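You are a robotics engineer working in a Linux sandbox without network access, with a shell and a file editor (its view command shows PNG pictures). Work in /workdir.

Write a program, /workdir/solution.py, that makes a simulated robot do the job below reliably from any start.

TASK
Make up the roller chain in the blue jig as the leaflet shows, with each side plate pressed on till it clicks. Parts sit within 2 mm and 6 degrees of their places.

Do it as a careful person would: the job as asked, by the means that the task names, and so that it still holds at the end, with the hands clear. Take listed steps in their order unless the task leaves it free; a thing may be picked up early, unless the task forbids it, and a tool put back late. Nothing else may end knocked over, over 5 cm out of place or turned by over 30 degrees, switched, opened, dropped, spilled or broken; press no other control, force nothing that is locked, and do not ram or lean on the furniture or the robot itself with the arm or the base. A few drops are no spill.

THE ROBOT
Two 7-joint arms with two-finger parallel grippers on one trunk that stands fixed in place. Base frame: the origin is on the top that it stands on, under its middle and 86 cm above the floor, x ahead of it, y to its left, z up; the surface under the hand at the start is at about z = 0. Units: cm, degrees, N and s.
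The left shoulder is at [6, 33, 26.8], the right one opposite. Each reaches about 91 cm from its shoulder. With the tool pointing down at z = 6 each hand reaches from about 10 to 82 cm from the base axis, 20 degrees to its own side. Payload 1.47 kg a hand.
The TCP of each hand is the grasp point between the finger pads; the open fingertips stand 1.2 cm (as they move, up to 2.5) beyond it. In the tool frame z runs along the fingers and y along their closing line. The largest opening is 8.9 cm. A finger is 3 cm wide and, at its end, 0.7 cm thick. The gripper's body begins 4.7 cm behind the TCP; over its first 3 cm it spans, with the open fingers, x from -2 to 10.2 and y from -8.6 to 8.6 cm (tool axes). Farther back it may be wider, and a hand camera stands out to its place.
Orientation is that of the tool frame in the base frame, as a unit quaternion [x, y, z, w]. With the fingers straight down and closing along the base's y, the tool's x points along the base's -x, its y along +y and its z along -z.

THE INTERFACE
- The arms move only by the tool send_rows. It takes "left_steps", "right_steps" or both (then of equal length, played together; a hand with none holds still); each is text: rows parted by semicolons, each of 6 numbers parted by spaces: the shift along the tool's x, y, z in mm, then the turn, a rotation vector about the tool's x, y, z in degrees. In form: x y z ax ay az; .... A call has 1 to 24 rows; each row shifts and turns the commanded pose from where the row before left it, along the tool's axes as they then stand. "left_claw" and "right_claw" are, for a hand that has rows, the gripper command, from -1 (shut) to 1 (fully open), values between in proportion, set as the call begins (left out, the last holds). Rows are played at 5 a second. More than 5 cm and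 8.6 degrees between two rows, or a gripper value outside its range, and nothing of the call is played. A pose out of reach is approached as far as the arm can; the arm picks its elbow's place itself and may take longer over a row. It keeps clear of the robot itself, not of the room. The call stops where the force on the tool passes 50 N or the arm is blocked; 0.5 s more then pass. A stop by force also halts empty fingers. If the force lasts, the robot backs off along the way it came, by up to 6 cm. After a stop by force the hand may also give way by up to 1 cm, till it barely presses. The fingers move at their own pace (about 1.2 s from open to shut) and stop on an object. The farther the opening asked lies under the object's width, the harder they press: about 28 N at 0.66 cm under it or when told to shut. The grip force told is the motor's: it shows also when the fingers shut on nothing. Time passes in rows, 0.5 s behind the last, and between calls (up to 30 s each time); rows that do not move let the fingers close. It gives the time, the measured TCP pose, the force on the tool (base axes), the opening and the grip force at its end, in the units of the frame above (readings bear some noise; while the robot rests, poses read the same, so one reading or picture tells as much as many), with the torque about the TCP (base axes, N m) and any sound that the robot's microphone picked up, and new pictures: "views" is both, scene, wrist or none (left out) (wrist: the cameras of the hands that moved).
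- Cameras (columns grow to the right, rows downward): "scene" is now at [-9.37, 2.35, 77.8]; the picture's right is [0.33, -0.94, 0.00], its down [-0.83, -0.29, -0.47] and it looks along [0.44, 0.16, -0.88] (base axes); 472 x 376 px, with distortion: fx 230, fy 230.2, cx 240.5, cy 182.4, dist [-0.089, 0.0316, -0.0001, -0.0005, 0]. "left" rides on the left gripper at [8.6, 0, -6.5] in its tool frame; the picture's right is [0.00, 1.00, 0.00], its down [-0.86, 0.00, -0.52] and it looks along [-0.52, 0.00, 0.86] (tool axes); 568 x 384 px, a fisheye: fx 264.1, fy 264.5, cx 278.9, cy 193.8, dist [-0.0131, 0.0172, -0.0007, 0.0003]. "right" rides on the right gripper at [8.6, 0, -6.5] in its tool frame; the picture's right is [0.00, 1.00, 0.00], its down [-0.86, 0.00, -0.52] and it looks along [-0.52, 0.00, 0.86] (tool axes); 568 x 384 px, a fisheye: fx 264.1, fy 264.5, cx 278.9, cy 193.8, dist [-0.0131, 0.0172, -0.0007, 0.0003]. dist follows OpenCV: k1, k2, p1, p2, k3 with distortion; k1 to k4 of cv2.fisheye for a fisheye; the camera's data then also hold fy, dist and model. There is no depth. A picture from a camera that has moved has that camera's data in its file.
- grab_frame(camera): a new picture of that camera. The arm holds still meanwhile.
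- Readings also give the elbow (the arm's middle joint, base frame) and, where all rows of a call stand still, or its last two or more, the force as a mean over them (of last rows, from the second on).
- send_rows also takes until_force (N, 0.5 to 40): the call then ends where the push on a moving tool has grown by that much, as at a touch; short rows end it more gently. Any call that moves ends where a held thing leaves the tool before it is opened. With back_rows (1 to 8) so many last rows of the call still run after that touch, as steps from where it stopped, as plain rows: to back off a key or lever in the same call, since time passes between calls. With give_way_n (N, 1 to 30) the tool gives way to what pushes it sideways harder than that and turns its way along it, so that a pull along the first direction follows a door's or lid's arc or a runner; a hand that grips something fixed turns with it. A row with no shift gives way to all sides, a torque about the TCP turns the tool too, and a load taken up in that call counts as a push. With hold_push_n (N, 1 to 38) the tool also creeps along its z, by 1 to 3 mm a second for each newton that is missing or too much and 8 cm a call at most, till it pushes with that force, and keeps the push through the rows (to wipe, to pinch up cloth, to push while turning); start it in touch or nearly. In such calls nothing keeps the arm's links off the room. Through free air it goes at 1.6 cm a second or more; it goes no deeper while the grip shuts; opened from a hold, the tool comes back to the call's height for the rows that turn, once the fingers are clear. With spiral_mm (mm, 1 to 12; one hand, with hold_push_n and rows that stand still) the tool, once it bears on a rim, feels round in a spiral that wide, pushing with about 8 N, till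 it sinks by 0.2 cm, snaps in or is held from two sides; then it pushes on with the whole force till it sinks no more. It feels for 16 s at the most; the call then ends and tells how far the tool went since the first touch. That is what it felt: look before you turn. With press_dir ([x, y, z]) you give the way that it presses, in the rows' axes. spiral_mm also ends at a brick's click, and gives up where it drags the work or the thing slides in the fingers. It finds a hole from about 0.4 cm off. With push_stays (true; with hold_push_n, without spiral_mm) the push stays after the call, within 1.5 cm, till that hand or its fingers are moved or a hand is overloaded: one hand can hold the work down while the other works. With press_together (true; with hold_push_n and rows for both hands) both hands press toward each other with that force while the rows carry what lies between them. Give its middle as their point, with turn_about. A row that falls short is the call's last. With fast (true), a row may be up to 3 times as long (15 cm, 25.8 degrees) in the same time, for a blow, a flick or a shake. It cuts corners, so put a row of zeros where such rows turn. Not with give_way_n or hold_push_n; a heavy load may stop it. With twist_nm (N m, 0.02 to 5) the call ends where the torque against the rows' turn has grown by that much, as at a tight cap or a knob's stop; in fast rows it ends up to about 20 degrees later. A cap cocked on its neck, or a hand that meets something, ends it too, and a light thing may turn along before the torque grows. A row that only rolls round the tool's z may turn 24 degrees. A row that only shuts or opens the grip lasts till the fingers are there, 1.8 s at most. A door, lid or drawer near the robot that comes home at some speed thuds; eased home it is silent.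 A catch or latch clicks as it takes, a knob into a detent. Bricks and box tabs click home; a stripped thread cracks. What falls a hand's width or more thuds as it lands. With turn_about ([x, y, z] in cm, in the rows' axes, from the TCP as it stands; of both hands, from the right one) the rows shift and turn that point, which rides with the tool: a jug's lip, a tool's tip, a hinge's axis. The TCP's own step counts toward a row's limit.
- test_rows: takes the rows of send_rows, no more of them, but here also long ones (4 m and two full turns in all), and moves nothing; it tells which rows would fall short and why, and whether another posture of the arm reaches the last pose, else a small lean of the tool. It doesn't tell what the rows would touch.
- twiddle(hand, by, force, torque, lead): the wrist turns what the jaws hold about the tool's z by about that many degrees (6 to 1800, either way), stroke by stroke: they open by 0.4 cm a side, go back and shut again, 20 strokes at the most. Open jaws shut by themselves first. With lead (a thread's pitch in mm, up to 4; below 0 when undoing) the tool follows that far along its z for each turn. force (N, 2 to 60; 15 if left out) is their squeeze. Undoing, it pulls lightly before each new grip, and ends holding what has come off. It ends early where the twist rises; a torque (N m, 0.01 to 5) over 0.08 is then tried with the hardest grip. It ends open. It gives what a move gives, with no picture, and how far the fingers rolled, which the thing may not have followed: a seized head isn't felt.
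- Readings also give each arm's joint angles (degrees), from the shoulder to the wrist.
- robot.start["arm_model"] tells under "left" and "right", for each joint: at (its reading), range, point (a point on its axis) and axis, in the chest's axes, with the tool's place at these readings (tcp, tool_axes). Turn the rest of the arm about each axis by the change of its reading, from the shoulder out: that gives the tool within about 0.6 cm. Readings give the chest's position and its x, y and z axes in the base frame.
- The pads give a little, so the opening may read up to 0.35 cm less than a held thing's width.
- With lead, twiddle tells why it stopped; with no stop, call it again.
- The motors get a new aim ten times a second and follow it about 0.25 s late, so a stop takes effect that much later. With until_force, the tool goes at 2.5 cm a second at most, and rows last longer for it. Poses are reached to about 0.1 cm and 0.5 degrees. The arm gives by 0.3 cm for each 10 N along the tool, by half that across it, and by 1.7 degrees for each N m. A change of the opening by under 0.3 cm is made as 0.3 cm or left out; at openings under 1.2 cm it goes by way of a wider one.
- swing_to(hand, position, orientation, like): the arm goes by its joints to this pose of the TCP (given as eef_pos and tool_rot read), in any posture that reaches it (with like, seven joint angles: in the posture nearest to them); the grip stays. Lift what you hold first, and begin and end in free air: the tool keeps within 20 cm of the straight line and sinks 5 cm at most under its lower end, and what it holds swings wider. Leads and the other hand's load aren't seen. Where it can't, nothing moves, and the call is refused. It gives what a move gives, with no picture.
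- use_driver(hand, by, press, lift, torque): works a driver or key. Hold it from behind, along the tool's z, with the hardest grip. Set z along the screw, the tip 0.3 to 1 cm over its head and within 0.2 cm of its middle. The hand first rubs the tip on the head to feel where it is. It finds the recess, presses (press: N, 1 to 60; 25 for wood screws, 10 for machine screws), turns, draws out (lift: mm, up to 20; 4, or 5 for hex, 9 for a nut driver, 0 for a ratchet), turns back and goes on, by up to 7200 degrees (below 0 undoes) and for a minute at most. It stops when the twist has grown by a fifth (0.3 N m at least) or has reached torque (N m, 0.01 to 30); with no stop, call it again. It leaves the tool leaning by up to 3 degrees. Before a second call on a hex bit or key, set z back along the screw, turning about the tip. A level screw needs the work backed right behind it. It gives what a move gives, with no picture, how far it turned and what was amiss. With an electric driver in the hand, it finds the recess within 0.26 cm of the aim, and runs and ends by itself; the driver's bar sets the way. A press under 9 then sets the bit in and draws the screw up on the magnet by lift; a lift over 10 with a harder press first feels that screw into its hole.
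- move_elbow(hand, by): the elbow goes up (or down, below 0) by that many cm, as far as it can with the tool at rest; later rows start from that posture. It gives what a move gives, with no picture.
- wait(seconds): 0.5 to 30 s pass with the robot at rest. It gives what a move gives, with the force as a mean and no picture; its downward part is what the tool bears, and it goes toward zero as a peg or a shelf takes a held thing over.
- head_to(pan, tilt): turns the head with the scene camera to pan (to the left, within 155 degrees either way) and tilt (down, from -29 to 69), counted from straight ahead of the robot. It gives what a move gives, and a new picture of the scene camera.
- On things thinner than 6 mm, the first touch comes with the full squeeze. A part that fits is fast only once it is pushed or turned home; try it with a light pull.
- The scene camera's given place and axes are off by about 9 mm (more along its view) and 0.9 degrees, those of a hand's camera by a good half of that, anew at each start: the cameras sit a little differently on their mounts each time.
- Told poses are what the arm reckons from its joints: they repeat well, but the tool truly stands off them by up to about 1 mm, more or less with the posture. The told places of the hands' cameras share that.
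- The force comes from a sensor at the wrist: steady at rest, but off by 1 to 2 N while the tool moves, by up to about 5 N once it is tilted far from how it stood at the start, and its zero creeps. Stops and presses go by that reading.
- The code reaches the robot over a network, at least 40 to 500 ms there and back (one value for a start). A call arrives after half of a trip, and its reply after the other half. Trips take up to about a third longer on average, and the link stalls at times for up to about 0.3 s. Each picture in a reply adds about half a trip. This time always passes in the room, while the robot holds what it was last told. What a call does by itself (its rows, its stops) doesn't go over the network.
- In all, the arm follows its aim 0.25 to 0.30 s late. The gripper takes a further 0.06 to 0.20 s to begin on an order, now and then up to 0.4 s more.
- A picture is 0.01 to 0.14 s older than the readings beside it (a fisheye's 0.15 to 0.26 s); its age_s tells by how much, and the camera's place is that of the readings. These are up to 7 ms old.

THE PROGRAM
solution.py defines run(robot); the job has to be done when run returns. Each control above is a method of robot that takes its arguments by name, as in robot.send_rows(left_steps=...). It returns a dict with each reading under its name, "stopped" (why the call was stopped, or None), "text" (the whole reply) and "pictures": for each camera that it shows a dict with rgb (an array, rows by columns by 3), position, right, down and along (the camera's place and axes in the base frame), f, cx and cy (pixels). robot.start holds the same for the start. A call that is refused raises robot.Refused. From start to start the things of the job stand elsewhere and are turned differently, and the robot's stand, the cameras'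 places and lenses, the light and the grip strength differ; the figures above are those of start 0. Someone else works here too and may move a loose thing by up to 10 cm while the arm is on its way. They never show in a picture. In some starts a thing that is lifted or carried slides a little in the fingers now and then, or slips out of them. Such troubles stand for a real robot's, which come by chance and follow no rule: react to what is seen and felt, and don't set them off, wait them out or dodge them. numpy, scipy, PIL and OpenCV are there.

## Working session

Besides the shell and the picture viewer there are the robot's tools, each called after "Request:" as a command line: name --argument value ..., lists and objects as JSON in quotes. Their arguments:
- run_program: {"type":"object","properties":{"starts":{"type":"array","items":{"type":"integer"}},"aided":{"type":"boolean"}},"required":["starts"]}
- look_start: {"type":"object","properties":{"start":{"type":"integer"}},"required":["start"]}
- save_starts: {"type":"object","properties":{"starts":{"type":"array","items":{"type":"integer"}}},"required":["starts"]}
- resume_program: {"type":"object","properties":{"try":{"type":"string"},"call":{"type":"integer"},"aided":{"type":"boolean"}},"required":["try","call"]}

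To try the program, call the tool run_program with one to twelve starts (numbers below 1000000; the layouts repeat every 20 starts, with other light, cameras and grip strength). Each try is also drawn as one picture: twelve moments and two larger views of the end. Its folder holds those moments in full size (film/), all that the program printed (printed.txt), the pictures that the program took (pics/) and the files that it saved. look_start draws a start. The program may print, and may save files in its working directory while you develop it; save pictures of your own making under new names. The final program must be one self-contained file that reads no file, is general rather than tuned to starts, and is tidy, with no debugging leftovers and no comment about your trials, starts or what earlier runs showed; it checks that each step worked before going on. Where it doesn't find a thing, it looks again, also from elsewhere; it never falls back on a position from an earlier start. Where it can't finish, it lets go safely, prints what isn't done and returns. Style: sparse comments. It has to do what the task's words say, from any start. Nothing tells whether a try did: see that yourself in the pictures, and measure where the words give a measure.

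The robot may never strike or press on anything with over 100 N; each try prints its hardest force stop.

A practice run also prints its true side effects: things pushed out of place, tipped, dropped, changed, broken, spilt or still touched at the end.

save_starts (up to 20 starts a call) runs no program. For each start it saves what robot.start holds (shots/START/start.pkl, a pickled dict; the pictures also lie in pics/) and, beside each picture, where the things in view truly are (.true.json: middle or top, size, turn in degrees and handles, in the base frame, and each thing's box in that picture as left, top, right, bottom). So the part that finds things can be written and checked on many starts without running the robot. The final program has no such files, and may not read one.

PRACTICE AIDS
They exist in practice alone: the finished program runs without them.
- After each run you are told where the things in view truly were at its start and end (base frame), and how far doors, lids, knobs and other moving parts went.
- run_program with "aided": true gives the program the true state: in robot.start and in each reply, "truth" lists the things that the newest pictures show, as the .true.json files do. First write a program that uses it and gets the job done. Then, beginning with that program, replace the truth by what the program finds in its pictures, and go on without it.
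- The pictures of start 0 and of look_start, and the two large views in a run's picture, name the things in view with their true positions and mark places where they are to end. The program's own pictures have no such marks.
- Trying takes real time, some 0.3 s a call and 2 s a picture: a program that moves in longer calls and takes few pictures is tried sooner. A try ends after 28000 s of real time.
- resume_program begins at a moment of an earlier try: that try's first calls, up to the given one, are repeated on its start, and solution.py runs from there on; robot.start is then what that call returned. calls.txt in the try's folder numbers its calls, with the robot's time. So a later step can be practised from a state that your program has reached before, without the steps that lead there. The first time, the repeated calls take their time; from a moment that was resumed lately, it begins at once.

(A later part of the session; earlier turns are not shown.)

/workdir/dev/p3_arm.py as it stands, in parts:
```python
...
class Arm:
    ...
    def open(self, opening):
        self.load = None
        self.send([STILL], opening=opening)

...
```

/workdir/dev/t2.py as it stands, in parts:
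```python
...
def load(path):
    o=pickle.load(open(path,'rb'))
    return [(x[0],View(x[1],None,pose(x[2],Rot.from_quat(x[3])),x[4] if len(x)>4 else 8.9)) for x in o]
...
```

```bash
cd /workdir && sed -n 1,330p dev/p4_job.py
```

```text
# ---------------------------------------------------------------- the job

STEPS = ([(PIN_LINK, k * PITCH) for k in (-2, 0, 2)] + [(ROLLER_LINK, k * PITCH) for k in (-3, -1, 1, 3)]
         + [(SIDE_PLATE, k * PITCH) for k in (-2, 0, 2)])
PIN_TOP = PIN_LENGTH - THICK
SEAT = {PIN_LINK: -THICK, ROLLER_LINK: 0.0, SIDE_PLATE: ROLLER_HEIGHT}
ENTRY = {PIN_LINK: THICK, ROLLER_LINK: PIN_TOP, SIDE_PLATE: PIN_TOP - ROLLER_HEIGHT}
FINGERTIPS_AT = {PIN_LINK: 0.8, ROLLER_LINK: 0.12, SIDE_PLATE: -0.2}
CARRY = PIN_TOP + 2.3
NUDGES = [((0, 0), (0, 0), (-1, 0)), ((0, 0), (1, 0), (0, -1), (0, 1))]
LOOKOUTS = [(0, 2, 13), (5, 7, 15), (-5, -2, 12)]


class Job:
    def __init__(self, robot):
        self.robot = robot
        self.arms = self.left, self.right = Arm(robot, 'left'), Arm(robot, 'right')
        self.arm = None
        self.jig = pose(UP * 5)
        self.loose = []
        self.placed = {}
        self.clicked = {}
        self.clicks_before = 0
        self.unsure = True
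        self.fruitless = 0
        self.fumbles = 0
        self.turnings = 0

    @property
    def home(self):
        return min(self.arms, key=lambda arm: arm.radius(self.jig[:3, 3]))

    @property
    def board(self):
        return Board(self.jig)

    @property
    def clear(self):
        """The TCP height at which empty fingers pass over everything that stands on the board."""
        return self.jig[2, 3] + PIN_TOP + 3.5

    @property
    def clicks(self):
        return self.left.clicks + self.right.clicks

    def other(self, arm):
        return self.left if arm is self.right else self.right

    def open_steps(self, shape=None):
        return [step for step in STEPS if step not in self.placed and shape in (None, step[0])]

    def things(self, but=None):
        return [(JIG, self.jig)] + [(step[0], self.jig @ T) for step, T in self.placed.items() if step != but]

    def known(self):
        return self.things() + [(part.shape, part.T) for part in self.loose]

    def clutter(self):
        return np.concatenate([self.board.fixtures()] + [apply(T, shape.points) for shape, T in self.known()])

    def obstacles(self):
        return np.r_[self.clutter(), self.board.surroundings()]

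    def slot(self, shape, x):
        return self.jig @ shift(x, 0, SEAT[shape])

    def over_jig(self, x, y, z, yaw):
        return tool_at(apply(self.jig, np.array([x, y, z])), heading(self.jig) + yaw)

    def lengthwise(self, *points):
        """0 or 180: the hand's heading along the jig that twists the wrist least at these points."""
        points = points or [self.jig[:3, 3]]
        return min((0, 180), key=lambda yaw: max(abs(self.arm.twist(p, heading(self.jig) + yaw)) for p in points))

    def facing(self, T, yaw):
        """The same pose of a part, its x turned towards yaw unless that twists the wrist too far."""
        def cost(T):
            return abs(wrap(heading(T) - yaw)) + 1000 * (abs(self.arm.twist(T[:3, 3], heading(T))) > 140)
        return min((T, T @ turn('z', 180)), key=cost)

    def ease(self, arm, *points):
        """How well this arm suits a move between the points; above all it has to reach the first."""
        margins = [min(arm.margin(p), 3.0) for p in points]
        ready = arm is self.arm and arm.calibrated
        return min(margins) + 100 * min(margins[0] - 0.7, 0) + 0.3 * ready + 0.2 * (arm is self.home)

    # ------------------------------------------------------------ getting ready

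    def park(self, arm):
        spot = arm.shoulder + [24, 22 if arm is self.left else 0, 26]
        yaw = heading(arm.T) if abs(arm.twist(spot, heading(arm.T))) < 120 else arm.azimuth(spot)
        arm.travel(tool_at(spot, yaw), self.clear + 5)
        if arm is self.left:
            # Its shoulder housing juts out to one side and would be in the right hand's way.
            arm.turn_shoulder(15.0)

    def use(self, arm):
        if arm is not self.arm:
            self.park(self.other(arm))
            self.arm = arm
        if not (arm.calibrated or self.calibrate(0) or self.calibrate(3)):
            raise Trouble('the jig could not be measured')

    def lookouts(self):
        yield [View(picture) for picture in self.robot.start['pictures'].values()]
        for arm in self.arms:
            self.park(arm)
        for pan in (0, 40, -40):
            yield [View(self.robot.head_to(pan=pan, tilt=55)['pictures']['scene'])]
        for arm in self.arms:
            for y in (-18, 10):
                arm.travel(tool_at(arm.shoulder + [26, y, 26], 0), 26)
                yield [arm.look()]

    def locate_jig(self):
        for views in self.lookouts():
            found = [f for view in views for f in find_jig(view, 4.0)]
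            if not found:
                continue
            votes = [sum(0.5 - m for m, U in found if norm((U - T)[:3, 3]) < 5) - misfit for misfit, T in found]
            self.jig = found[int(np.argmax(votes))][1]
            try:
                return self.use(self.home)
            except Trouble:
                self.arm = None
        raise Trouble('the jig was not found')

    def calibrate(self, back):
        """Find how the hand's camera sits on its mount, from views of the jig all round."""
        arm, yaw, others = self.arm, self.lengthwise(), self.things()[1:]
        arm.mount = np.eye(4)
        arm.travel(arm.within_reach(self.over_jig(0, 0, 17, yaw) @ shift(-2 - back)), self.clear + 5, opening=WIDE)
        views = [arm.look()]
        found = [T for _, T in find_jig(views[0], self.jig[2, 3]) if norm((T - self.jig)[:3, 3]) < 12]
        fits = [fit(views, JIG, T, [2, 2, 2, 1, 1, 3], others, reaches=(r, r, 5, 3, 2, 1.5))
                for r in (6, 12) for T in found + [self.jig]]
        jig = max(fits, key=lambda T: views[0].agreement(JIG, T, others))
        if views[0].agreement(JIG, jig, others) < 0.55:
            return False
        jig = level(jig[:3, 3], heading(jig))
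        middle = arm.within_reach(tool_at(jig[:3, 3] + 8 * UP, heading(jig) + yaw), 9)
        twist = arm.twist(middle[:3, 3], heading(middle))
        near, far = sorted((-180, -90, 90, 180), key=lambda angle: abs(twist + angle))[:2]
        moves = [shift(-4, 0, 1.5), shift(4, 0, 1.5), turn('y', -18), turn('y', 22)]
        moves += [turn('z', -angle) for angle in (np.sign(near) * 15, np.sign(near) * 45, near, far)]
        for move in moves:
            arm.travel(middle @ move, self.clear)
            views.append(arm.look())
            jig = fit(views, JIG, jig, [1, 1, 1, 0, 0, 2], others, reaches=(12, 8, 5, 3, 2), calibrate=True)
            arm.mount = views[0].mount
        jig = fit(views, JIG, jig, [1, 1, 1, 0, 0, 2], others, reaches=(2, 1.5, 1.5), calibrate=True)
        log('CALIBRATED', jig, views[0].mount, [v.agreement(JIG, jig, others) for v in views])  #D
        arm.mount, arm.calibrated = views[0].mount, min(v.agreement(JIG, jig, others) for v in views) > 0.55
        if arm.calibrated:
            self.jig = jig
        return arm.calibrated

    # ------------------------------------------------------------ keeping track of the parts

    def survey(self):
        """Note the parts that stand ready on the board; returns the pictures."""
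        arm, yaw, others = self.arm, self.lengthwise(), self.things()[1:]
        ahead, y, z = LOOKOUTS[self.fruitless % len(LOOKOUTS)]
        self.loose, views = [], []
        for x in sorted((-21, 0, 21), key=lambda x: x * np.sign(self.jig[1, 3] - arm.T[1, 3])):
            arm.travel(arm.within_reach(self.over_jig(x + ahead, y, z, yaw)), self.clear + 3, opening=WIDE)
            views.append(arm.look())
        jig = fit(views, JIG, self.jig, [1, 1, 0, 0, 0, 1], others, reaches=(10, 7, 4, 2, 1.5))
        self.jig = max((self.jig, jig), key=lambda T: sum(view.agreement(JIG, T, others) for view in views))
        for view in views:
            for shapes in ([PIN_LINK, ROLLER_LINK], [SIDE_PLATE]):
                for part in find_parts(view, self.board, shapes):
                    same = [p for p in self.loose if norm((p.middle - part.middle)[:2]) < 2]
                    if all(p.score < part.score for p in same):
                        self.loose = [p for p in self.loose if p not in same] + [part]
        log('SURVEY', *['%s(%.1f %.1f %d %.2f)' % (p.shape.name[0], *apply(inv(self.jig), p.middle)[:2], heading(p.T), p.score) for p in self.loose])  #D
        return views

    def strays(self, views, shape):
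        """Where something of the shape's colour is not accounted for, the likeliest places first."""
        board = self.board
        # Steel hardly shows against the jig's pockets, so the jig is always worth a closer look.
        found = [(0.5, apply(self.jig, np.array([x, 0, 1.0]))) for x in (-5, 5)]
        for view in views:
            for area, place, _ in patches(view, board.unexplained(view, shape.colour, self.known()), board.z + 1):
                z = board.z + 2.5 if board.over_jig(place) else board.z + 1 if board.holds(place) else 1.0
                place = view.on_plane(view.project(place), z)[0]
                if min(arm.radius(place) for arm in self.arms) > 13:
                    found.append((min(area, 8, 200 / area) * (1 if board.holds(place) else 0.05), place))
        places = []
        while found:
            votes = [sum(w for w, q in found if norm((q - p)[:2]) < 2.5) + weight for weight, p in found]
            places.append(found[int(np.argmax(votes))][1])
            found = [f for f in found if norm((f[1] - places[-1])[:2]) > 3]
        log('strays', *[apply(inv(self.jig), p) for p in places[:5]])  #D
        return places

    def lacks(self, shape):
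        return sum(part.shape is shape for part in self.loose) < len(self.open_steps(shape))

    def gather(self, shape):
        """Look the board over, and fetch back a part of this shape that is not standing ready."""
        self.use(self.home)
        views = self.survey()
        for step in self.open_steps(shape):
            if self.lacks(shape):
                log('ADOPT?', step[1])  #D
                self.confirm(step, shift(step[1], 0, SEAT[shape]))
        if self.lacks(shape):
            if any(self.rescue(shape, place) for place in self.strays(views, shape)[:4]):
                return
            self.fruitless += 1
            if self.fruitless % len(LOOKOUTS):
                return
        self.unsure = False
        for (kind, x), seat in list(self.placed.items()):
            pinned = any(SEAT[other] > SEAT[kind] and abs(at - x) < 1.5 * PITCH for other, at in self.placed)
            if not (pinned or kind is SIDE_PLATE or self.confirm((kind, x), seat)):
                log('STRUCK OFF', kind.name, x)  #D
                self.unsure = True

    def confirm(self, step, seat):
        """Count the step as done if, and only if, its part is seen at seat (in the jig's frame)."""
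        self.placed.pop(step, None)
        arm, shape, others = self.arm, step[0], self.things()
        expected = self.facing(self.jig @ seat, heading(arm.T))
        above = tool_at([*expected[:2, 3], self.clear + 1.5], heading(expected)) @ shift(-1.5)
        arm.travel(arm.within_reach(above, 0.5), self.clear + 1.5, opening=6)
        view = arm.look()
        T = fit([view], shape, expected, [0.1, 0.1, 0.1, 0, 0, 2], others, reaches=(4, 2, 1.5))
        share = view.share(self.board.coloured(view, shape.colour), shape, T)
        log('placed', shape.name[0], inv(expected) @ T, view.agreement(shape, T, others), 'share', share)  #D
        if view.agreement(shape, T, others) > 0.55 and share > 0.4 and norm((T - expected)[:3, 3]) < 0.3:
            self.placed[step] = seat
        return step in self.placed

    def views_round(self, place):
        arm, obstacles = self.arm, self.obstacles()
        spot = arm.within_reach(pose([*place[:2], self.clear + 2.5]), 3)[:3, 3]
        tools = [tool_at(spot, arm.azimuth(spot) + twist) for twist in range(-120, 121, 30)]
        tools = [T for T in tools if clearance(T, WIDE, WIDE, obstacles) > 0.5 and arm.reaches(T, T[2, 3])]
        if arm.twist(arm.T[:3, 3], heading(arm.T)) > 0:
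            tools.reverse()
        views = []
        for T in tools if len(tools) < 3 else (tools[0], tools[len(tools) // 2], tools[-1]):
            arm.travel(T, T[2, 3], opening=WIDE)
            views.append(arm.look())
        return views

    def rescue(self, shape, place):
        """Move a part that cannot be taken as it lies onto the bare board; returns whether there was one."""
        self.unsure = True
        self.use(max(self.arms, key=lambda arm: self.ease(arm, place)))
        arm, views = self.arm, self.views_round(place)
        log_case(shape, place, self.known())  #D
        part = views and find_askew(views, self.board, shape, place, self.known())
        if not part:
            return False
        ways = [way for way in best_pinches(arm, part, self.obstacles()) if arm.reaches(way[0], self.clear + 2.5)]
        if ways:
            way = ways[self.fumbles % len(ways)]
            log('pinch', len(ways), *['%s %.2f' % kv for kv in _notes[way[0].tobytes()].items()])  #D
            self.fumbles += 1
            self.pinch(part, *way)
        return bool(ways)

    def pinch(self, part, tool, opening, width):
        arm, back = self.arm, tool @ shift(z=-5)
        if not arm.travel(back, self.clear + 2.5, opening=opening):
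            return
        if arm.close_on(tool, part.shape is SIDE_PLATE):
            log('pinched', arm.opening, arm.T[:3, 3] - tool[:3, 3])  #D
            if arm.opening > max(0.2, width - 2.5):
                arm.load, self.fumbles = Load(part.shape, arm.T, part.T), 0
                arm.rise(1.0, step=0.4)
                return self.set_down()
            arm.open(opening)
        arm.move(back, step=1.5)

    def free_places(self, load, hand):
        """Poses that put hand's origin on the bare board, the roomiest and handiest first."""
        local = grid(span(-26, 26, 2), span(-8, 12, 2), -JIG_HEIGHT)
        spots = apply(self.jig, local)
        room = np.minimum(cKDTree(self.clutter()[:, :2]).query(spots[:, :2])[0], 3.6)
        reach = np.minimum(np.minimum(self.arm.margin(spots), self.home.margin(spots) + 1), 5)
        cost = 0.01 * norm(spots - self.arm.T[:3, 3], axis=1) - 3 * room - 0.5 * reach + 0.3 * (local[:, 1] < -5)
        if load.tilt_at(0) > TIPPING:
            # Near an end of the board and leaning outwards, there is room to try again.
            up = (FINGERS_DOWN @ load.held)[:3, 2]
            yaws = 180 * (local[:, 0] < 0) - np.degrees(np.arctan2(up[1], up[0]))
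            cost += 0.03 * abs(local[:, 1] - 2) - 0.08 * abs(local[:, 0])
        else:
            yaws = np.full(len(spots), -heading(hand @ load.held))
        options = [(c + extra, level(spot, heading(self.jig) + yaw + more)) for c, spot, yaw in zip(cost, spots, yaws)
                   for more, extra in ((0, 0), (180, 1.0 * (load.tilt_at(0) > TIPPING)), (90, 2), (-90, 2))]
        return [T for _, T in sorted(options, key=lambda option: option[0] + 0.001 * abs(
            wrap(heading(option[1]) - heading(self.arm.T))))]

    def set_down(self):
        """Put the held part on the bare board, as nearly upright as the hand can."""
        arm, load, obstacles = self.arm, self.arm.load, self.obstacles()
        pitch = load.righting_pitch()
        hand = FINGERS_DOWN @ turn('y', pitch)
        lowest = apply(hand, np.r_[apply(load.held, load.shape.points), grid((-1.5, 1.5), 0, fingertip(arm.opening))])
        middle = apply(hand @ load.held, load.shape.middle)
        hand = shift(-middle[0], -middle[1], -lowest[:, 2].min()) @ hand
        clear, opening = self.jig[2, 3] + CARRY + hand[2, 3], min(arm.opening + 1.5, WIDE)
        for T in self.free_places(load, hand)[:400]:
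            goal = T @ hand
            # Steeply pitched fingers have to point away from the shoulder, or the wrist flips over.
            if (abs(arm.twist(goal[:3, 3], heading(goal))) < (70 if pitch > 20 else 135)
                    and clearance(raised(goal, 0.4), opening, arm.opening, obstacles) > 0.3
                    and arm.reaches(goal, clear) and arm.travel(raised(goal, 2.2), clear, step=2.5)):
                arm.descend(2.6, 3)
                log('SET DOWN', inv(self.jig) @ T, 'pitch', pitch, 'short', arm.T[2, 3] - goal[2, 3])  #D
                arm.open(opening)
                arm.move(arm.aim @ shift(z=-4), step=1.5)
                self.loose.append(Part(load.shape, level(T[:3, 3], heading(goal @ load.held))))
                return
        raise Trouble('there is no room to set a %s down' % load.shape.name)

    # ------------------------------------------------------------ making up the chain

    def grasp(self, part):
        tips = max(part.T[2, 3] + FINGERTIPS_AT[part.shape], min(part.T[2, 3], self.board.z) + 0.06)
        return tool_at([*part.T[:2, 3], tips + fingertip(part.shape.width)], heading(part.T))

    def locate(self, part, top):
```

```bash
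cd /workdir && sed -n 331,700p dev/p4_job.py
```

```text
        """Fix the part's pose from the view above it and a nearer one; returns whether it stands level."""
        shape, arm = part.shape, self.arm
        arm.move(raised(self.grasp(part), 4.4), raised(self.grasp(part), 3.4), step=2.5)
        views, ray, fits = [top, arm.look()], part.middle - top.camera[:3, 3], []
        for rise in (0, STAND_HEIGHT) if shape is SIDE_PLATE else (0,):
            T = pose(ray * (self.board.z + rise - part.T[2, 3]) / ray[2]) @ part.T
            fits.append(settle(views, shape, T, (0.3, 0.3, 0.15, 0, 0, 3), reaches=(3, 2, 1.5, 1.5)))
        part.T = max(fits, key=lambda T: sum(view.agreement(shape, T) for view in views))
        lean = tilt(settle(views, shape, part.T, (0.3, 0.3, 0.15, 5, 5, 3), reaches=(2, 1.5, 1.5)))
        log('part', shape.name[0], inv(self.jig) @ part.T, [v.agreement(shape, part.T) for v in views], 'lean', lean)  #D
        return min(view.agreement(shape, part.T) for view in views) > 0.55 and lean < 6

    def grab(self, part, obstacles):
        arm, shape, goal = self.arm, part.shape, self.grasp(part)
        for opening in shape.width + np.array([1.5, 0.9]):
            if clearance(raised(goal, 0.1), opening, shape.width, obstacles) > 0.1:
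                break
        else:
            log('NO ROOM')  #D
            return False
        if opening < arm.opening - 0.3:
            arm.open(opening)
        if arm.move(raised(goal, 0.8), step=0.4, until_force=5):
            if arm.close_on(goal, shape is SIDE_PLATE and part.T[2, 3] < self.board.z + STAND_HEIGHT / 2):
                if abs(arm.opening - shape.width) < 0.25:
                    view = arm.look()
                    centred = level([*view.tool[:2, 3], 0], heading(view.tool))
                    along = apply(inv(centred), part.T[:3, 3])
                    T = settle([view], shape, centred @ shift(along[0], 0, along[2]), (0.05, 0.1, 0, 0, 0, 0.4),
                               reaches=(4, 2, 1.5, 1.5))
                    arm.load = Load(shape, view.tool, T, view)
                    return True
                arm.open(opening)
        log('GRAB FAILED', arm.T[:3, 3] - goal[:3, 3], arm.opening)  #D
        arm.rise(4)
        return False

    def pick(self, shape, x):
        """Take the handiest part of this shape; returns whether it is now in the fingers."""
        slot = self.slot(shape, x)[:3, 3]
        arm, part = max(((arm, part) for arm in self.arms for part in self.loose if part.shape is shape),
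                        key=lambda c: self.ease(c[0], c[1].middle, slot) - 0.002 * norm(c[1].middle - slot))
        self.use(arm)
        self.loose.remove(part)
        part.T = self.facing(part.T, heading(self.jig) + self.lengthwise(slot, part.middle))
        above, opening, obstacles = raised(self.grasp(part), 5.0) @ shift(-5), shape.width + 1.5, self.obstacles()
        if min(clearance(T, opening, opening, obstacles) for T in (above, raised(self.grasp(part), 3.4))) > 0.2:
            arm.travel(above, self.clear, opening=opening)
            top = arm.look()
            near = np.zeros(top.blueness.shape, np.uint8)
            cv2.circle(near, tuple(int(v) for v in top.project(part.middle)), 90, 1, -1)
            seen = [p for p in find_parts(top, self.board, [shape], near > 0) if norm(p.middle - part.middle) < 2]
            if seen:
                part = Part(shape, self.facing(seen[0].T, heading(arm.T)))
                if self.locate(part, top) and self.grab(part, obstacles):
                    return True
            elif top.share(self.board.coloured(top, shape.colour), shape, part.T) < 0.3:
                log('gone')  #D
                self.unsure = True
                return False
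        log('AWKWARD')  #D
        self.rescue(shape, part.middle)
        return False

    def aim(self, shape, x, views):
        """Where the part is to sit, from the jig and the pins as pictured; None if the jig is not where it was."""
        others = self.things()[1:]
        jig = fit(views, JIG, self.jig, [0.3, 0.3, 0.3, 0.2, 0.2, 0.5], others, reaches=(7, 4, 2, 1.5, 1.5))
        log('jig', inv(self.jig) @ jig, [v.agreement(JIG, jig, others) for v in views])  #D
        if max(view.agreement(JIG, jig, others) for view in views) < 0.35:
            self.arm.calibrated, self.unsure = False, True
            return None
        self.jig, tips = jig, []
        for end in ENDS:
            tip = np.array([x + end, 0, 0])
            for step in self.placed:
                if step[0] is PIN_LINK and shape is not PIN_LINK and abs(step[1] - tip[0]) < PITCH:
                    T = fit(views[:1], PIN_LINK, jig @ self.placed[step], [0.04, 0.04, 0, 0, 0, 1],
                            self.things(step), reaches=(3, 2, 1.5))
                    tip = apply(inv(jig) @ T, np.array([tip[0] - step[1], 0, 0]))
            tips.append(tip * [1, 1, 0])
        run = tips[1] - tips[0]
        return jig @ level((tips[0] + tips[1]) / 2 + SEAT[shape] * UP, np.degrees(np.arctan2(run[1], run[0])))

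    def insert(self, seat, nudges):
        """Feel the held part into its seat; returns whether it went in."""
        arm, load = self.arm, self.arm.load
        entry = ENTRY[load.shape]
        nudge, home, force = (0.06, 0.16, 4) if load.shape is PIN_LINK else (0.1, 0.4, 8)
        for dx, dy in nudges:
            goal = load.tool_for(seat @ shift(nudge * dx - 0.03, nudge * dy))
            if not all(arm.move(raised(goal, entry + gap), step=1.0, pause=1) for gap in (0.65, 0.45, 0.3, 0.15)):
                return False
            arm.descend(entry + 0.45, force, step=0.08)
            short = arm.T[2, 3] - goal[2, 3]
            log('INSERT', load.shape.name[0], dx, dy, apply(inv(goal), arm.T[:3, 3]), arm.force)  #D
            if home < short < (0.45 if load.shape is PIN_LINK else entry - 0.4):
                arm.send([STILL] * 2, hold_push_n=force + 2, spiral_mm=2)
                short = arm.T[2, 3] - goal[2, 3]
                log('SPIRAL', apply(inv(goal), arm.T[:3, 3]), arm.force)  #D
            # A link that is well onto its pins is let go: drawn back, it could take a pin link along.
            if short < max(home, entry - 0.6):
                return True
            arm.rise(entry + 0.8 - short, step=0.5)
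        return False

    def place(self, shape, x):
        arm, load = self.arm, self.arm.load
        self.clicks_before = self.clicks
        arm.rise(1.0, step=0.5)
        for nudges in NUDGES if arm.margin(self.slot(shape, x)[:3, 3]) > 0.3 else ():
            high = raised(load.tool_for(self.facing(self.slot(shape, x), heading(arm.T))), CARRY - SEAT[shape])
            arm.travel(high @ shift(-5), high[2, 3], step=2.5)
            views = [arm.look()]
            if load.slid(views[0]):
                log('SLID')  #D
                break
            arm.move(high, raised(high, -1.4), step=2.5)
            views.append(arm.look())
            seat = None if load.slid(views[1]) else self.aim(shape, x, views)
            if seat is None:
                log('SLID or no aim')  #D
                break
            if self.insert(self.facing(seat, heading(arm.T)), nudges):
                arm.open(shape.width + 1.2)
                arm.rise(self.clear - arm.T[2, 3])
                if not self.confirm((shape, x), inv(self.jig) @ seat):
                    log('NOT SEATED')  #D
                    self.unsure = True
                return
            log('MISSED')  #D
            self.unsure = True
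        self.set_down()

    def press(self, x):
        """Press a side plate home with the shut fingertips, between its two pins; returns whether it clicked."""
        seat = self.placed[SIDE_PLATE, x]
        top = apply(self.jig @ seat, UP * (THICK + fingertip(0)))
        self.use(max(self.arms, key=lambda arm: min(arm.margin(top), 0.3) + 0.1 * (arm is self.arm)))
        arm = self.arm
        yaw = min((heading(self.jig) + t for t in (-90, 90)), key=lambda yaw: abs(arm.twist(top, yaw)))
        for across in (0, -0.3, 0.3):
            goal = tool_at(top, yaw) @ shift(across)
            arm.travel(raised(goal, 1.5), self.clear, opening=0)
            if all(arm.move(raised(goal, gap), step=1.0) for gap in (1.0, 0.8, 0.6)):
                arm.descend(1.0, 4)
                log('touch', arm.T[:3, 3] - goal[:3, 3])  #D
                pushed = np.zeros(6)
                while norm(pushed) < 5 and arm.force[2] < (12 if self.clicks > self.clicks_before else 40):
                    # The arm gives sideways under load, so each step also yields to the side force.
                    row = np.r_[arm.T[:3, :3].T @ np.r_[arm.force[:2] * 0.018, -0.12], 0, 0, 0]
                    pushed += row
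                    if arm.send([row]):
                        break
                log('PRESS', arm.T[:3, 3] - goal[:3, 3], arm.force, self.clicks > self.clicks_before, pushed[:3])  #D
                self.placed[SIDE_PLATE, x] = raised(seat, arm.T[2, 3] - goal[2, 3])
                arm.send([-pushed / 4] * 4)
            arm.move(raised(goal, 3), step=1.5)
            if self.clicks > self.clicks_before:
                return True
        return False

    def take_off(self, x):
        """Draw a side plate off its pins, if it comes freely; returns whether it is now in the fingers."""
        arm, width = self.arm, SIDE_PLATE.width
        T = self.facing(self.jig @ self.placed[SIDE_PLATE, x], heading(arm.T))
        for gap in (0.08, 0.16):
            goal = tool_at(T[:3, 3] + UP * (gap + fingertip(width)), heading(T))
            arm.travel(raised(goal, 1.5), self.clear, opening=width + 1.2)
            unladen = arm.weigh()
            if arm.close_on(goal, False) and abs(arm.opening - width) < 0.15:
                load = Load(SIDE_PLATE, arm.T, T)
                arm.rise(0.5, step=0.1)
                log('TAKE OFF', arm.opening, arm.T[:3, 3] - goal[:3, 3], unladen, arm.weigh())  #D
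                if arm.weigh() < unladen + 1.2 and arm.opening > width - 0.2:
                    del self.placed[SIDE_PLATE, x]
                    arm.load = load
                    arm.rise(1.0, step=0.25)
                    return True
                arm.descend(0.5, 3)
            log('NOT TAKEN OFF', arm.opening, arm.T[:3, 3] - goal[:3, 3])  #D
            arm.open(width + 1.2)
        arm.rise(3)
        return False

    def hand_over(self):
        """Pass the held plate to the other hand, which meets it head on and so has it the other way up."""
        giver, taker, length = self.arm, self.other(self.arm), PITCH + SIDE_PLATE.width
        rests = {arm: tool_at(arm.shoulder + [24, 0, 28], 0) for arm in self.arms}
        spot = (rests[giver] + rests[taker])[:3, 3] / 2
        way = np.sign(taker.shoulder[1] - giver.shoulder[1])
        giver.travel(rests[giver], self.clear + 5)
        giver.turn_shoulder(0.0)
        try:
            taker.travel(rests[taker], self.clear + 5, opening=length + 2.4)
            giver.move(tool_at(spot, 90 * way) @ turn('y', 90) @ turn('z', 45 * way))
            T = giver.T @ giver.load.held
            behind = T @ shift(z=THICK + 0.3 - fingertip(length))
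            goal = max((behind @ turn('z', angle) for angle in (-90, 90)), key=lambda T: T[0, 0])
            if taker.move(goal @ shift(z=-4)) and taker.close_on(goal, False) and taker.opening > length - 0.4:
                log('HANDED', taker.opening, inv(goal) @ taker.T, taker.force, giver.joints, taker.joints)  #D
                taker.look()  #D
                giver.open(length)
                self.arm, taker.load = taker, Load(SIDE_PLATE, taker.T, T)
            else:
                log('NOT HANDED', taker.opening, inv(goal) @ taker.T, taker.force, giver.joints, taker.joints)  #D
                taker.open(length + 2.4)
        finally:
            idle = self.other(self.arm)
            idle.move(idle.aim @ shift(z=-4), rests[idle])
            self.park(idle)
            self.arm.move(rests[self.arm])

    def fasten(self, x):
        """Press a side plate home. One that will not click may be upside down, so it is turned over."""
        clicked = self.press(x)
        if clicked or self.turnings >= 4 or not self.take_off(x):
            self.clicked[x] = clicked
            return
        self.turnings += 1
        self.unsure = True
        self.hand_over()
        self.set_down()

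    def advance(self):
        """Do the next thing that the job needs."""
        for shape, x in self.placed:
            if shape is SIDE_PLATE and x not in self.clicked:
                return self.fasten(x)
        shape, x = self.open_steps()[0]
        if self.unsure or not any(part.shape is shape for part in self.loose):
            self.gather(shape)
        elif self.pick(shape, x):
            sabotage(self, shape, x)  #D
            self.place(shape, x)

    def work(self):
        self.locate_jig()
        most, idle = 0, 0
        while self.open_steps() or len(self.clicked) < 3:
            try:
                self.advance()
            except Dropped:
                log('DROPPED')  #D
                self.unsure = True
            most, idle = (len(self.placed), 0) if len(self.placed) > most else (most, idle + 1)
            if idle > 16:
                raise Trouble('no %s could be brought to its place' % self.open_steps()[0][0].name)

    def withdraw(self):
        arm = self.arm
        if arm is None:
            return
        try:
            if arm.load:
                self.set_down()
        except (Trouble, self.robot.Refused):
            if arm.load:
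                arm.descend(arm.T[2, 3] - self.board.z, 3)
                arm.open(arm.opening + 1.5)
        arm.rise(max(0.0, self.clear - arm.T[2, 3]))
        arm.move(raised(arm.aim, max(0.0, self.clear + 8 - arm.T[2, 3])), opening=WIDE)
        arm.look()  #D

    def undone(self):
        missing = ['%s at %+.1f cm along the jig is not in place' % (shape.name, x) for shape, x in self.open_steps()]
        return missing + ['side plate at %+.1f cm did not click' % x for shape, x in self.placed
                          if shape is SIDE_PLATE and not self.clicked.get(x)]


def run(robot):
    job = Job(robot)
    try:
        job.work()
    except (Trouble, robot.Refused) as trouble:
        print('Stopped:', trouble)
    job.withdraw()
    for line in job.undone():
        print('Not done:', line)
```

```bash
cd /workdir && ls && ls -d tries/* 2>/dev/null | tail -8; ls shots | head -30; python3 - <<'E'
import json,glob
for f in sorted(glob.glob('shots/*/pics/*scene.true.json'))[:20]:
    d=json.load(open(f))
    items=d if isinstance(d,list) else d.get('things',d)
    print(f)
    for t in items:
        n=t.get('name') or t.get('what')
        if any(k in str(n) for k in ('cabinet','jig','wall','shelf')):
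            print('   ',{k:v for k,v in t.items() if k!='box'})
E
```

```text
__pycache__
dev
dev_v1
dev_v2
ov.py
pics
runs
shots
solution.py
start0
0
1
10
11
12
13
14
15
16
17
18
19
2
3
4
5
6
7
8
9
shots/0/pics/000_scene.true.json
    {'name': 'bottom second sixteen-drawer parts cabinet drawer', 'centre': [56.3, 49.9, 38.9], 'handles': [[48.0, 49.9, 40.4]], 'moves': 'slides', 'axis': [-1.0, 0.0, 0.0], 'now': 0.0, 'shut_open': [0.0, 12.5]}
    {'name': 'bottom left sixteen-drawer parts cabinet drawer', 'centre': [56.3, 59.6, 38.9], 'handles': [[48.0, 59.6, 40.4]], 'moves': 'slides', 'axis': [-1.0, 0.0, 0.0], 'now': 0.0, 'shut_open': [0.0, 12.5]}
    {'name': 'bottom third sixteen-drawer parts cabinet drawer', 'centre': [56.3, 40.2, 38.9], 'handles': [[48.0, 40.2, 40.4]], 'moves': 'slides', 'axis': [-1.0, 0.0, 0.0], 'now': 0.0, 'shut_open': [0.0, 12.5]}
    {'name': 'bottom right sixteen-drawer parts cabinet drawer', 'centre': [56.3, 30.5, 38.9], 'handles': [[48.0, 30.5, 40.4]], 'moves': 'slides', 'axis': [-1.0, 0.0, 0.0], 'now': 0.0, 'shut_open': [0.0, 12.5]}
shots/1/pics/000_scene.true.json
    {'name': 'bottom second sixteen-drawer parts cabinet drawer', 'centre': [61.3, 49.9, 38.9], 'handles': [[53.0, 49.9, 40.4]], 'moves': 'slides', 'axis': [-1.0, 0.0, 0.0], 'now': 0.0, 'shut_open': [0.0, 12.5]}
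    {'name': 'bottom third sixteen-drawer parts cabinet drawer', 'centre': [61.3, 40.2, 38.9], 'handles': [[53.0, 40.2, 40.4]], 'moves': 'slides', 'axis': [-1.0, 0.0, 0.0], 'now': 0.0, 'shut_open': [0.0, 12.5]}
    {'name': 'bottom right sixteen-drawer parts cabinet drawer', 'centre': [61.3, 30.5, 38.9], 'handles': [[53.0, 30.5, 40.4]], 'moves': 'slides', 'axis': [-1.0, 0.0, 0.0], 'now': 0.0, 'shut_open': [0.0, 12.5]}
shots/10/pics/000_scene.true.json
    {'name': 'bottom second sixteen-drawer parts cabinet drawer', 'centre': [61.3, 49.9, 38.9], 'handles': [[53.0, 49.9, 40.4]], 'moves': 'slides', 'axis': [-1.0, 0.0, 0.0], 'now': 0.0, 'shut_open': [0.0, 12.5]}
    {'name': 'bottom left sixteen-drawer parts cabinet drawer', 'centre': [61.3, 59.6, 38.9], 'handles': [[53.0, 59.6, 40.4]], 'moves': 'slides', 'axis': [-1.0, 0.0, 0.0], 'now': 0.0, 'shut_open': [0.0, 12.5]}
    {'name': 'bottom third sixteen-drawer parts cabinet drawer', 'centre': [61.3, 40.2, 38.9], 'handles': [[53.0, 40.2, 40.4]], 'moves': 'slides', 'axis': [-1.0, 0.0, 0.0], 'now': 0.0, 'shut_open': [0.0, 12.5]}
    {'name': 'bottom right sixteen-drawer parts cabinet drawer', 'centre': [61.3, 30.5, 38.9], 'handles': [[53.0, 30.5, 40.4]], 'moves': 'slides', 'axis': [-1.0, 0.0, 0.0], 'now': 0.0, 'shut_open': [0.0, 12.5]}
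    {'name': 'chain jig', 'centre': [36.3, 21.0, 4.8], 'size': [23.0, 6.0, 3.1], 'yaw': -90.0, 'tilt': 0, 'foot_top_z': [3.3, 6.4]}
shots/11/pics/000_scene.true.json
    {'name': 'bottom third sixteen-drawer parts cabinet drawer', 'centre': [61.3, 40.2, 38.9], 'handles': [[53.0, 40.2, 40.4]], 'moves': 'slides', 'axis': [-1.0, 0.0, 0.0], 'now': 0.0, 'shut_open': [0.0, 12.5]}
    {'name': 'bottom second sixteen-drawer parts cabinet drawer', 'centre': [61.3, 49.9, 38.9], 'handles': [[53.0, 49.9, 40.4]], 'moves': 'slides', 'axis': [-1.0, 0.0, 0.0], 'now': 0.0, 'shut_open': [0.0, 12.5]}
    {'name': 'bottom right sixteen-drawer parts cabinet drawer', 'centre': [61.3, 30.5, 38.9], 'handles': [[53.0, 30.5, 40.4]], 'moves': 'slides', 'axis': [-1.0, 0.0, 0.0], 'now': 0.0, 'shut_open': [0.0, 12.5]}
    {'name': 'bottom left sixteen-drawer parts cabinet drawer', 'centre': [61.3, 59.6, 38.9], 'handles': [[53.0, 59.6, 40.4]], 'moves': 'slides', 'axis': [-1.0, 0.0, 0.0], 'now': 0.0, 'shut_open': [0.0, 12.5]}
shots/12/pics/000_scene.true.json
    {'name': 'bottom third sixteen-drawer parts cabinet drawer', 'centre': [61.3, 40.2, 38.9], 'handles': [[53.0, 40.2, 40.4]], 'moves': 'slides', 'axis': [-1.0, 0.0, 0.0], 'now': 0.0, 'shut_open': [0.0, 12.5]}
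    {'name': 'bottom second sixteen-drawer parts cabinet drawer', 'centre': [61.3, 49.9, 38.9], 'handles': [[53.0, 49.9, 40.4]], 'moves': 'slides', 'axis': [-1.0, 0.0, 0.0], 'now': 0.0, 'shut_open': [0.0, 12.5]}
    {'name': 'bottom right sixteen-drawer parts cabinet drawer', 'centre': [61.3, 30.5, 38.9], 'handles': [[53.0, 30.5, 40.4]], 'moves': 'slides', 'axis': [-1.0, 0.0, 0.0], 'now': 0.0, 'shut_open': [0.0, 12.5]}
    {'name': 'chain jig', 'centre': [36.3, 21.0, 4.8], 'size': [23.0, 6.0, 3.1], 'yaw': -90.0, 'tilt': 0, 'foot_top_z': [3.3, 6.4]}
shots/13/pics/000_scene.true.json
    {'name': 'bottom second sixteen-drawer parts cabinet drawer', 'centre': [56.3, 49.9, 38.9], 'handles': [[48.0, 49.9, 40.4]], 'moves': 'slides', 'axis': [-1.0, 0.0, 0.0], 'now': 0.0, 'shut_open': [0.0, 12.5]}
    {'name': 'bottom third sixteen-drawer parts cabinet drawer', 'centre': [56.3, 40.2, 38.9], 'handles': [[48.0, 40.2, 40.4]], 'moves': 'slides', 'axis': [-1.0, 0.0, 0.0], 'now': 0.0, 'shut_open': [0.0, 12.5]}
    {'name': 'bottom right sixteen-drawer parts cabinet drawer', 'centre': [56.3, 30.5, 38.9], 'handles': [[48.0, 30.5, 40.4]], 'moves': 'slides', 'axis': [-1.0, 0.0, 0.0], 'now': 0.0, 'shut_open': [0.0, 12.5]}
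shots/14/pics/000_scene.true.json
    {'name': 'bottom second sixteen-drawer parts cabinet drawer', 'centre': [61.3, 49.9, 38.9], 'handles': [[53.0, 49.9, 40.4]], 'moves': 'slides', 'axis': [-1.0, 0.0, 0.0], 'now': 0.0, 'shut_open': [0.0, 12.5]}
    {'name': 'bottom third sixteen-drawer parts cabinet drawer', 'centre': [61.3, 40.2, 38.9], 'handles': [[53.0, 40.2, 40.4]], 'moves': 'slides', 'axis': [-1.0, 0.0, 0.0], 'now': 0.0, 'shut_open': [0.0, 12.5]}
    {'name': 'bottom right sixteen-drawer parts cabinet drawer', 'centre': [61.3, 30.5, 38.9], 'handles': [[53.0, 30.5, 40.4]], 'moves': 'slides', 'axis': [-1.0, 0.0, 0.0], 'now': 0.0, 'shut_open': [0.0, 12.5]}
    {'name': 'chain jig', 'centre': [36.3, 21.0, 4.8], 'size': [23.0, 6.0, 3.1], 'yaw': -90.0, 'tilt': 0, 'foot_top_z': [3.3, 6.4]}
shots/15/pics/000_scene.true.json
    {'name': 'bottom right sixteen-drawer parts cabinet drawer', 'centre': [56.3, 35.5, 38.9], 'handles': [[48.0, 35.5, 40.4]], 'moves': 'slides', 'axis': [-1.0, 0.0, 0.0], 'now': 0.0, 'shut_open': [0.0, 12.5]}
shots/16/pics/000_scene.true.json
    {'name': 'bottom second sixteen-drawer parts cabinet drawer', 'centre': [61.3, 49.9, 38.9], 'handles': [[53.0, 49.9, 40.4]], 'moves': 'slides', 'axis': [-1.0, 0.0, 0.0], 'now': 0.0, 'shut_open': [0.0, 12.5]}
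    {'name': 'bottom left sixteen-drawer parts cabinet drawer', 'centre': [61.3, 59.6, 38.9], 'handles': [[53.0, 59.6, 40.4]], 'moves': 'slides', 'axis': [-1.0, 0.0, 0.0], 'now': 0.0, 'shut_open': [0.0, 12.5]}
    {'name': 'chain jig', 'centre': [36.3, 21.0, 4.8], 'size': [23.0, 6.0, 3.1], 'yaw': -90.0, 'tilt': 0, 'foot_top_z': [3.3, 6.4]}
shots/17/pics/000_scene.true.json
    {'name': 'bottom second sixteen-drawer parts cabinet drawer', 'centre': [61.3, 49.9, 38.9], 'handles': [[53.0, 49.9, 40.4]], 'moves': 'slides', 'axis': [-1.0, 0.0, 0.0], 'now': 0.0, 'shut_open': [0.0, 12.5]}
    {'name': 'bottom left sixteen-drawer parts cabinet drawer', 'centre': [61.3, 59.6, 38.9], 'handles': [[53.0, 59.6, 40.4]], 'moves': 'slides', 'axis': [-1.0, 0.0, 0.0], 'now': 0.0, 'shut_open': [0.0, 12.5]}
    {'name': 'bottom third sixteen-drawer parts cabinet drawer', 'centre': [61.3, 40.2, 38.9], 'handles': [[53.0, 40.2, 40.4]], 'moves': 'slides', 'axis': [-1.0, 0.0, 0.0], 'now': 0.0, 'shut_open': [0.0, 12.5]}
shots/18/pics/000_scene.true.json
    {'name': 'bottom second sixteen-drawer parts cabinet drawer', 'centre': [61.3, 49.9, 38.9], 'handles': [[53.0, 49.9, 40.4]], 'moves': 'slides', 'axis': [-1.0, 0.0, 0.0], 'now': 0.0, 'shut_open': [0.0, 12.5]}
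    {'name': 'bottom third sixteen-drawer parts cabinet drawer', 'centre': [61.3, 40.2, 38.9], 'handles': [[53.0, 40.2, 40.4]], 'moves': 'slides', 'axis': [-1.0, 0.0, 0.0], 'now': 0.0, 'shut_open': [0.0, 12.5]}
    {'name': 'bottom right sixteen-drawer parts cabinet drawer', 'centre': [61.3, 30.5, 38.9], 'handles': [[53.0, 30.5, 40.4]], 'moves': 'slides', 'axis': [-1.0, 0.0, 0.0], 'now': 0.0, 'shut_open': [0.0, 12.5]}
    {'name': 'chain jig', 'centre': [36.3, 21.0, 4.8], 'size': [23.0, 6.0, 3.1], 'yaw': -90.0, 'tilt': 0, 'foot_top_z': [3.3, 6.4]}
shots/19/pics/000_scene.true.json
    {'name': 'chain jig', 'centre': [36.3, 21.0, 4.8], 'size': [23.0, 6.0, 3.1], 'yaw': -90.0, 'tilt': 0, 'foot_top_z': [3.3, 6.4]}
    {'name': 'bottom third sixteen-drawer parts cabinet drawer', 'centre': [61.3, 40.2, 38.9], 'handles': [[53.0, 40.2, 40.4]], 'moves': 'slides', 'axis': [-1.0, 0.0, 0.0], 'now': 0.0, 'shut_open': [0.0, 12.5]}
    {'name': 'bottom second sixteen-drawer parts cabinet drawer', 'centre': [61.3, 49.9, 38.9], 'handles': [[53.0, 49.9, 40.4]], 'moves': 'slides', 'axis': [-1.0, 0.0, 0.0], 'now': 0.0, 'shut_open': [0.0, 12.5]}
shots/2/pics/000_scene.true.json
    {'name': 'bottom second sixteen-drawer parts cabinet drawer', 'centre': [61.3, 49.9, 38.9], 'handles': [[53.0, 49.9, 40.4]], 'moves': 'slides', 'axis': [-1.0, 0.0, 0.0], 'now': 0.0, 'shut_open': [0.0, 12.5]}
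    {'name': 'bottom left sixteen-drawer parts cabinet drawer', 'centre': [61.3, 59.6, 38.9], 'handles': [[53.0, 59.6, 40.4]], 'moves': 'slides', 'axis': [-1.0, 0.0, 0.0], 'now': 0.0, 'shut_open': [0.0, 12.5]}
    {'name': 'bottom third sixteen-drawer parts cabinet drawer', 'centre': [61.3, 40.2, 38.9], 'handles': [[53.0, 40.2, 40.4]], 'moves': 'slides', 'axis': [-1.0, 0.0, 0.0], 'now': 0.0, 'shut_open': [0.0, 12.5]}
    {'name': 'chain jig', 'centre': [36.3, 21.0, 4.8], 'size': [23.0, 6.0, 3.1], 'yaw': -90.0, 'tilt': 0, 'foot_top_z': [3.3, 6.4]}
shots/3/pics/000_scene.true.json
    {'name': 'bottom right sixteen-drawer parts cabinet drawer', 'centre': [61.3, 40.5, 38.9], 'handles': [[53.0, 40.5, 40.4]], 'moves': 'slides', 'axis': [-1.0, 0.0, 0.0], 'now': 0.0, 'shut_open': [0.0, 12.5]}
    {'name': 'bottom third sixteen-drawer parts cabinet drawer', 'centre': [61.3, 50.2, 38.9], 'handles': [[53.0, 50.2, 40.4]], 'moves': 'slides', 'axis': [-1.0, 0.0, 0.0], 'now': 0.0, 'shut_open': [0.0, 12.5]}
    {'name': 'chain jig', 'centre': [36.3, 31.0, 4.8], 'size': [23.0, 6.0, 3.1], 'yaw': -90.0, 'tilt': 0, 'foot_top_z': [3.3, 6.4]}
shots/4/pics/000_scene.true.json
    {'name': 'bottom second sixteen-drawer parts cabinet drawer', 'centre': [61.3, 49.9, 38.9], 'handles': [[53.0, 49.9, 40.4]], 'moves': 'slides', 'axis': [-1.0, 0.0, 0.0], 'now': 0.0, 'shut_open': [0.0, 12.5]}
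    {'name': 'bottom left sixteen-drawer parts cabinet drawer', 'centre': [61.3, 59.6, 38.9], 'handles': [[53.0, 59.6, 40.4]], 'moves': 'slides', 'axis': [-1.0, 0.0, 0.0], 'now': 0.0, 'shut_open': [0.0, 12.5]}
    {'name': 'bottom third sixteen-drawer parts cabinet drawer', 'centre': [61.3, 40.2, 38.9], 'handles': [[53.0, 40.2, 40.4]], 'moves': 'slides', 'axis': [-1.0, 0.0, 0.0], 'now': 0.0, 'shut_open': [0.0, 12.5]}
    {'name': 'bottom right sixteen-drawer parts cabinet drawer', 'centre': [61.3, 30.5, 38.9], 'handles': [[53.0, 30.5, 40.4]], 'moves': 'slides', 'axis': [-1.0, 0.0, 0.0], 'now': 0.0, 'shut_open': [0.0, 12.5]}
    {'name': 'chain jig', 'centre': [36.3, 21.0, 4.8], 'size': [23.0, 6.0, 3.1], 'yaw': -90.0, 'tilt': 0, 'foot_top_z': [3.3, 6.4]}
shots/5/pics/000_scene.true.json
    {'name': 'bottom second sixteen-drawer parts cabinet drawer', 'centre': [61.3, 49.9, 38.9], 'handles': [[53.0, 49.9, 40.4]], 'moves': 'slides', 'axis': [-1.0, 0.0, 0.0], 'now': 0.0, 'shut_open': [0.0, 12.5]}
    {'name': 'bottom left sixteen-drawer parts cabinet drawer', 'centre': [61.3, 59.6, 38.9], 'handles': [[53.0, 59.6, 40.4]], 'moves': 'slides', 'axis': [-1.0, 0.0, 0.0], 'now': 0.0, 'shut_open': [0.0, 12.5]}
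    {'name': 'bottom third sixteen-drawer parts cabinet drawer', 'centre': [61.3, 40.2, 38.9], 'handles': [[53.0, 40.2, 40.4]], 'moves': 'slides', 'axis': [-1.0, 0.0, 0.0], 'now': 0.0, 'shut_open': [0.0, 12.5]}
    {'name': 'chain jig', 'centre': [36.3, 21.0, 4.8], 'size': [23.0, 6.0, 3.1], 'yaw': -90.0, 'tilt': 0, 'foot_top_z': [3.3, 6.4]}
    {'name': 'bottom right sixteen-drawer parts cabinet drawer', 'centre': [61.3, 30.5, 38.9], 'handles': [[53.0, 30.5, 40.4]], 'moves': 'slides', 'axis': [-1.0, 0.0, 0.0], 'now': 0.0, 'shut_open': [0.0, 12.5]}
shots/6/pics/000_scene.true.json
    {'name': 'bottom third sixteen-drawer parts cabinet drawer', 'centre': [61.3, 40.2, 38.9], 'handles': [[53.0, 40.2, 40.4]], 'moves': 'slides', 'axis': [-1.0, 0.0, 0.0], 'now': 0.0, 'shut_open': [0.0, 12.5]}
    {'name': 'bottom second sixteen-drawer parts cabinet drawer', 'centre': [61.3, 49.9, 38.9], 'handles': [[53.0, 49.9, 40.4]], 'moves': 'slides', 'axis': [-1.0, 0.0, 0.0], 'now': 0.0, 'shut_open': [0.0, 12.5]}
    {'name': 'chain jig', 'centre': [36.3, 21.0, 4.8], 'size': [23.0, 6.0, 3.1], 'yaw': -90.0, 'tilt': 0, 'foot_top_z': [3.3, 6.4]}
    {'name': 'bottom right sixteen-drawer parts cabinet drawer', 'centre': [61.3, 30.5, 38.9], 'handles': [[53.0, 30.5, 40.4]], 'moves': 'slides', 'axis': [-1.0, 0.0, 0.0], 'now': 0.0, 'shut_open': [0.0, 12.5]}
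shots/7/pics/000_scene.true.json
    {'name': 'bottom third sixteen-drawer parts cabinet drawer', 'centre': [61.3, 40.2, 38.9], 'handles': [[53.0, 40.2, 40.4]], 'moves': 'slides', 'axis': [-1.0, 0.0, 0.0], 'now': 0.0, 'shut_open': [0.0, 12.5]}
    {'name': 'bottom right sixteen-drawer parts cabinet drawer', 'centre': [61.3, 30.5, 38.9], 'handles': [[53.0, 30.5, 40.4]], 'moves': 'slides', 'axis': [-1.0, 0.0, 0.0], 'now': 0.0, 'shut_open': [0.0, 12.5]}
    {'name': 'bottom second sixteen-drawer parts cabinet drawer', 'centre': [61.3, 49.9, 38.9], 'handles': [[53.0, 49.9, 40.4]], 'moves': 'slides', 'axis': [-1.0, 0.0, 0.0], 'now': 0.0, 'shut_open': [0.0, 12.5]}
    {'name': 'chain jig', 'centre': [36.3, 21.0, 4.8], 'size': [23.0, 6.0, 3.1], 'yaw': -90.0, 'tilt': 0, 'foot_top_z': [3.3, 6.4]}
shots/8/pics/000_scene.true.json
    {'name': 'bottom second sixteen-drawer parts cabinet drawer', 'centre': [56.3, 54.9, 38.9], 'handles': [[48.0, 54.9, 40.4]], 'moves': 'slides', 'axis': [-1.0, 0.0, 0.0], 'now': 0.0, 'shut_open': [0.0, 12.5]}
    {'name': 'bottom third sixteen-drawer parts cabinet drawer', 'centre': [56.3, 45.2, 38.9], 'handles': [[48.0, 45.2, 40.4]], 'moves': 'slides', 'axis': [-1.0, 0.0, 0.0], 'now': 0.0, 'shut_open': [0.0, 12.5]}
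    {'name': 'bottom left sixteen-drawer parts cabinet drawer', 'centre': [56.3, 64.6, 38.9], 'handles': [[48.0, 64.6, 40.4]], 'moves': 'slides', 'axis': [-1.0, 0.0, 0.0], 'now': 0.0, 'shut_open': [0.0, 12.5]}
    {'name': 'bottom right sixteen-drawer parts cabinet drawer', 'centre': [56.3, 35.5, 38.9], 'handles': [[48.0, 35.5, 40.4]], 'moves': 'slides', 'axis': [-1.0, 0.0, 0.0], 'now': 0.0, 'shut_open': [0.0, 12.5]}
shots/9/pics/000_scene.true.json
    {'name': 'bottom second sixteen-drawer parts cabinet drawer', 'centre': [61.3, 49.9, 38.9], 'handles': [[53.0, 49.9, 40.4]], 'moves': 'slides', 'axis': [-1.0, 0.0, 0.0], 'now': 0.0, 'shut_open': [0.0, 12.5]}
    {'name': 'bottom third sixteen-drawer parts cabinet drawer', 'centre': [61.3, 40.2, 38.9], 'handles': [[53.0, 40.2, 40.4]], 'moves': 'slides', 'axis': [-1.0, 0.0, 0.0], 'now': 0.0, 'shut_open': [0.0, 12.5]}
    {'name': 'bottom left sixteen-drawer parts cabinet drawer', 'centre': [61.3, 59.6, 38.9], 'handles': [[53.0, 59.6, 40.4]], 'moves': 'slides', 'axis': [-1.0, 0.0, 0.0], 'now': 0.0, 'shut_open': [0.0, 12.5]}
    {'name': 'bottom right sixteen-drawer parts cabinet drawer', 'centre': [61.3, 30.5, 38.9], 'handles': [[53.0, 30.5, 40.4]], 'moves': 'slides', 'axis': [-1.0, 0.0, 0.0], 'now': 0.0, 'shut_open': [0.0, 12.5]}
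```

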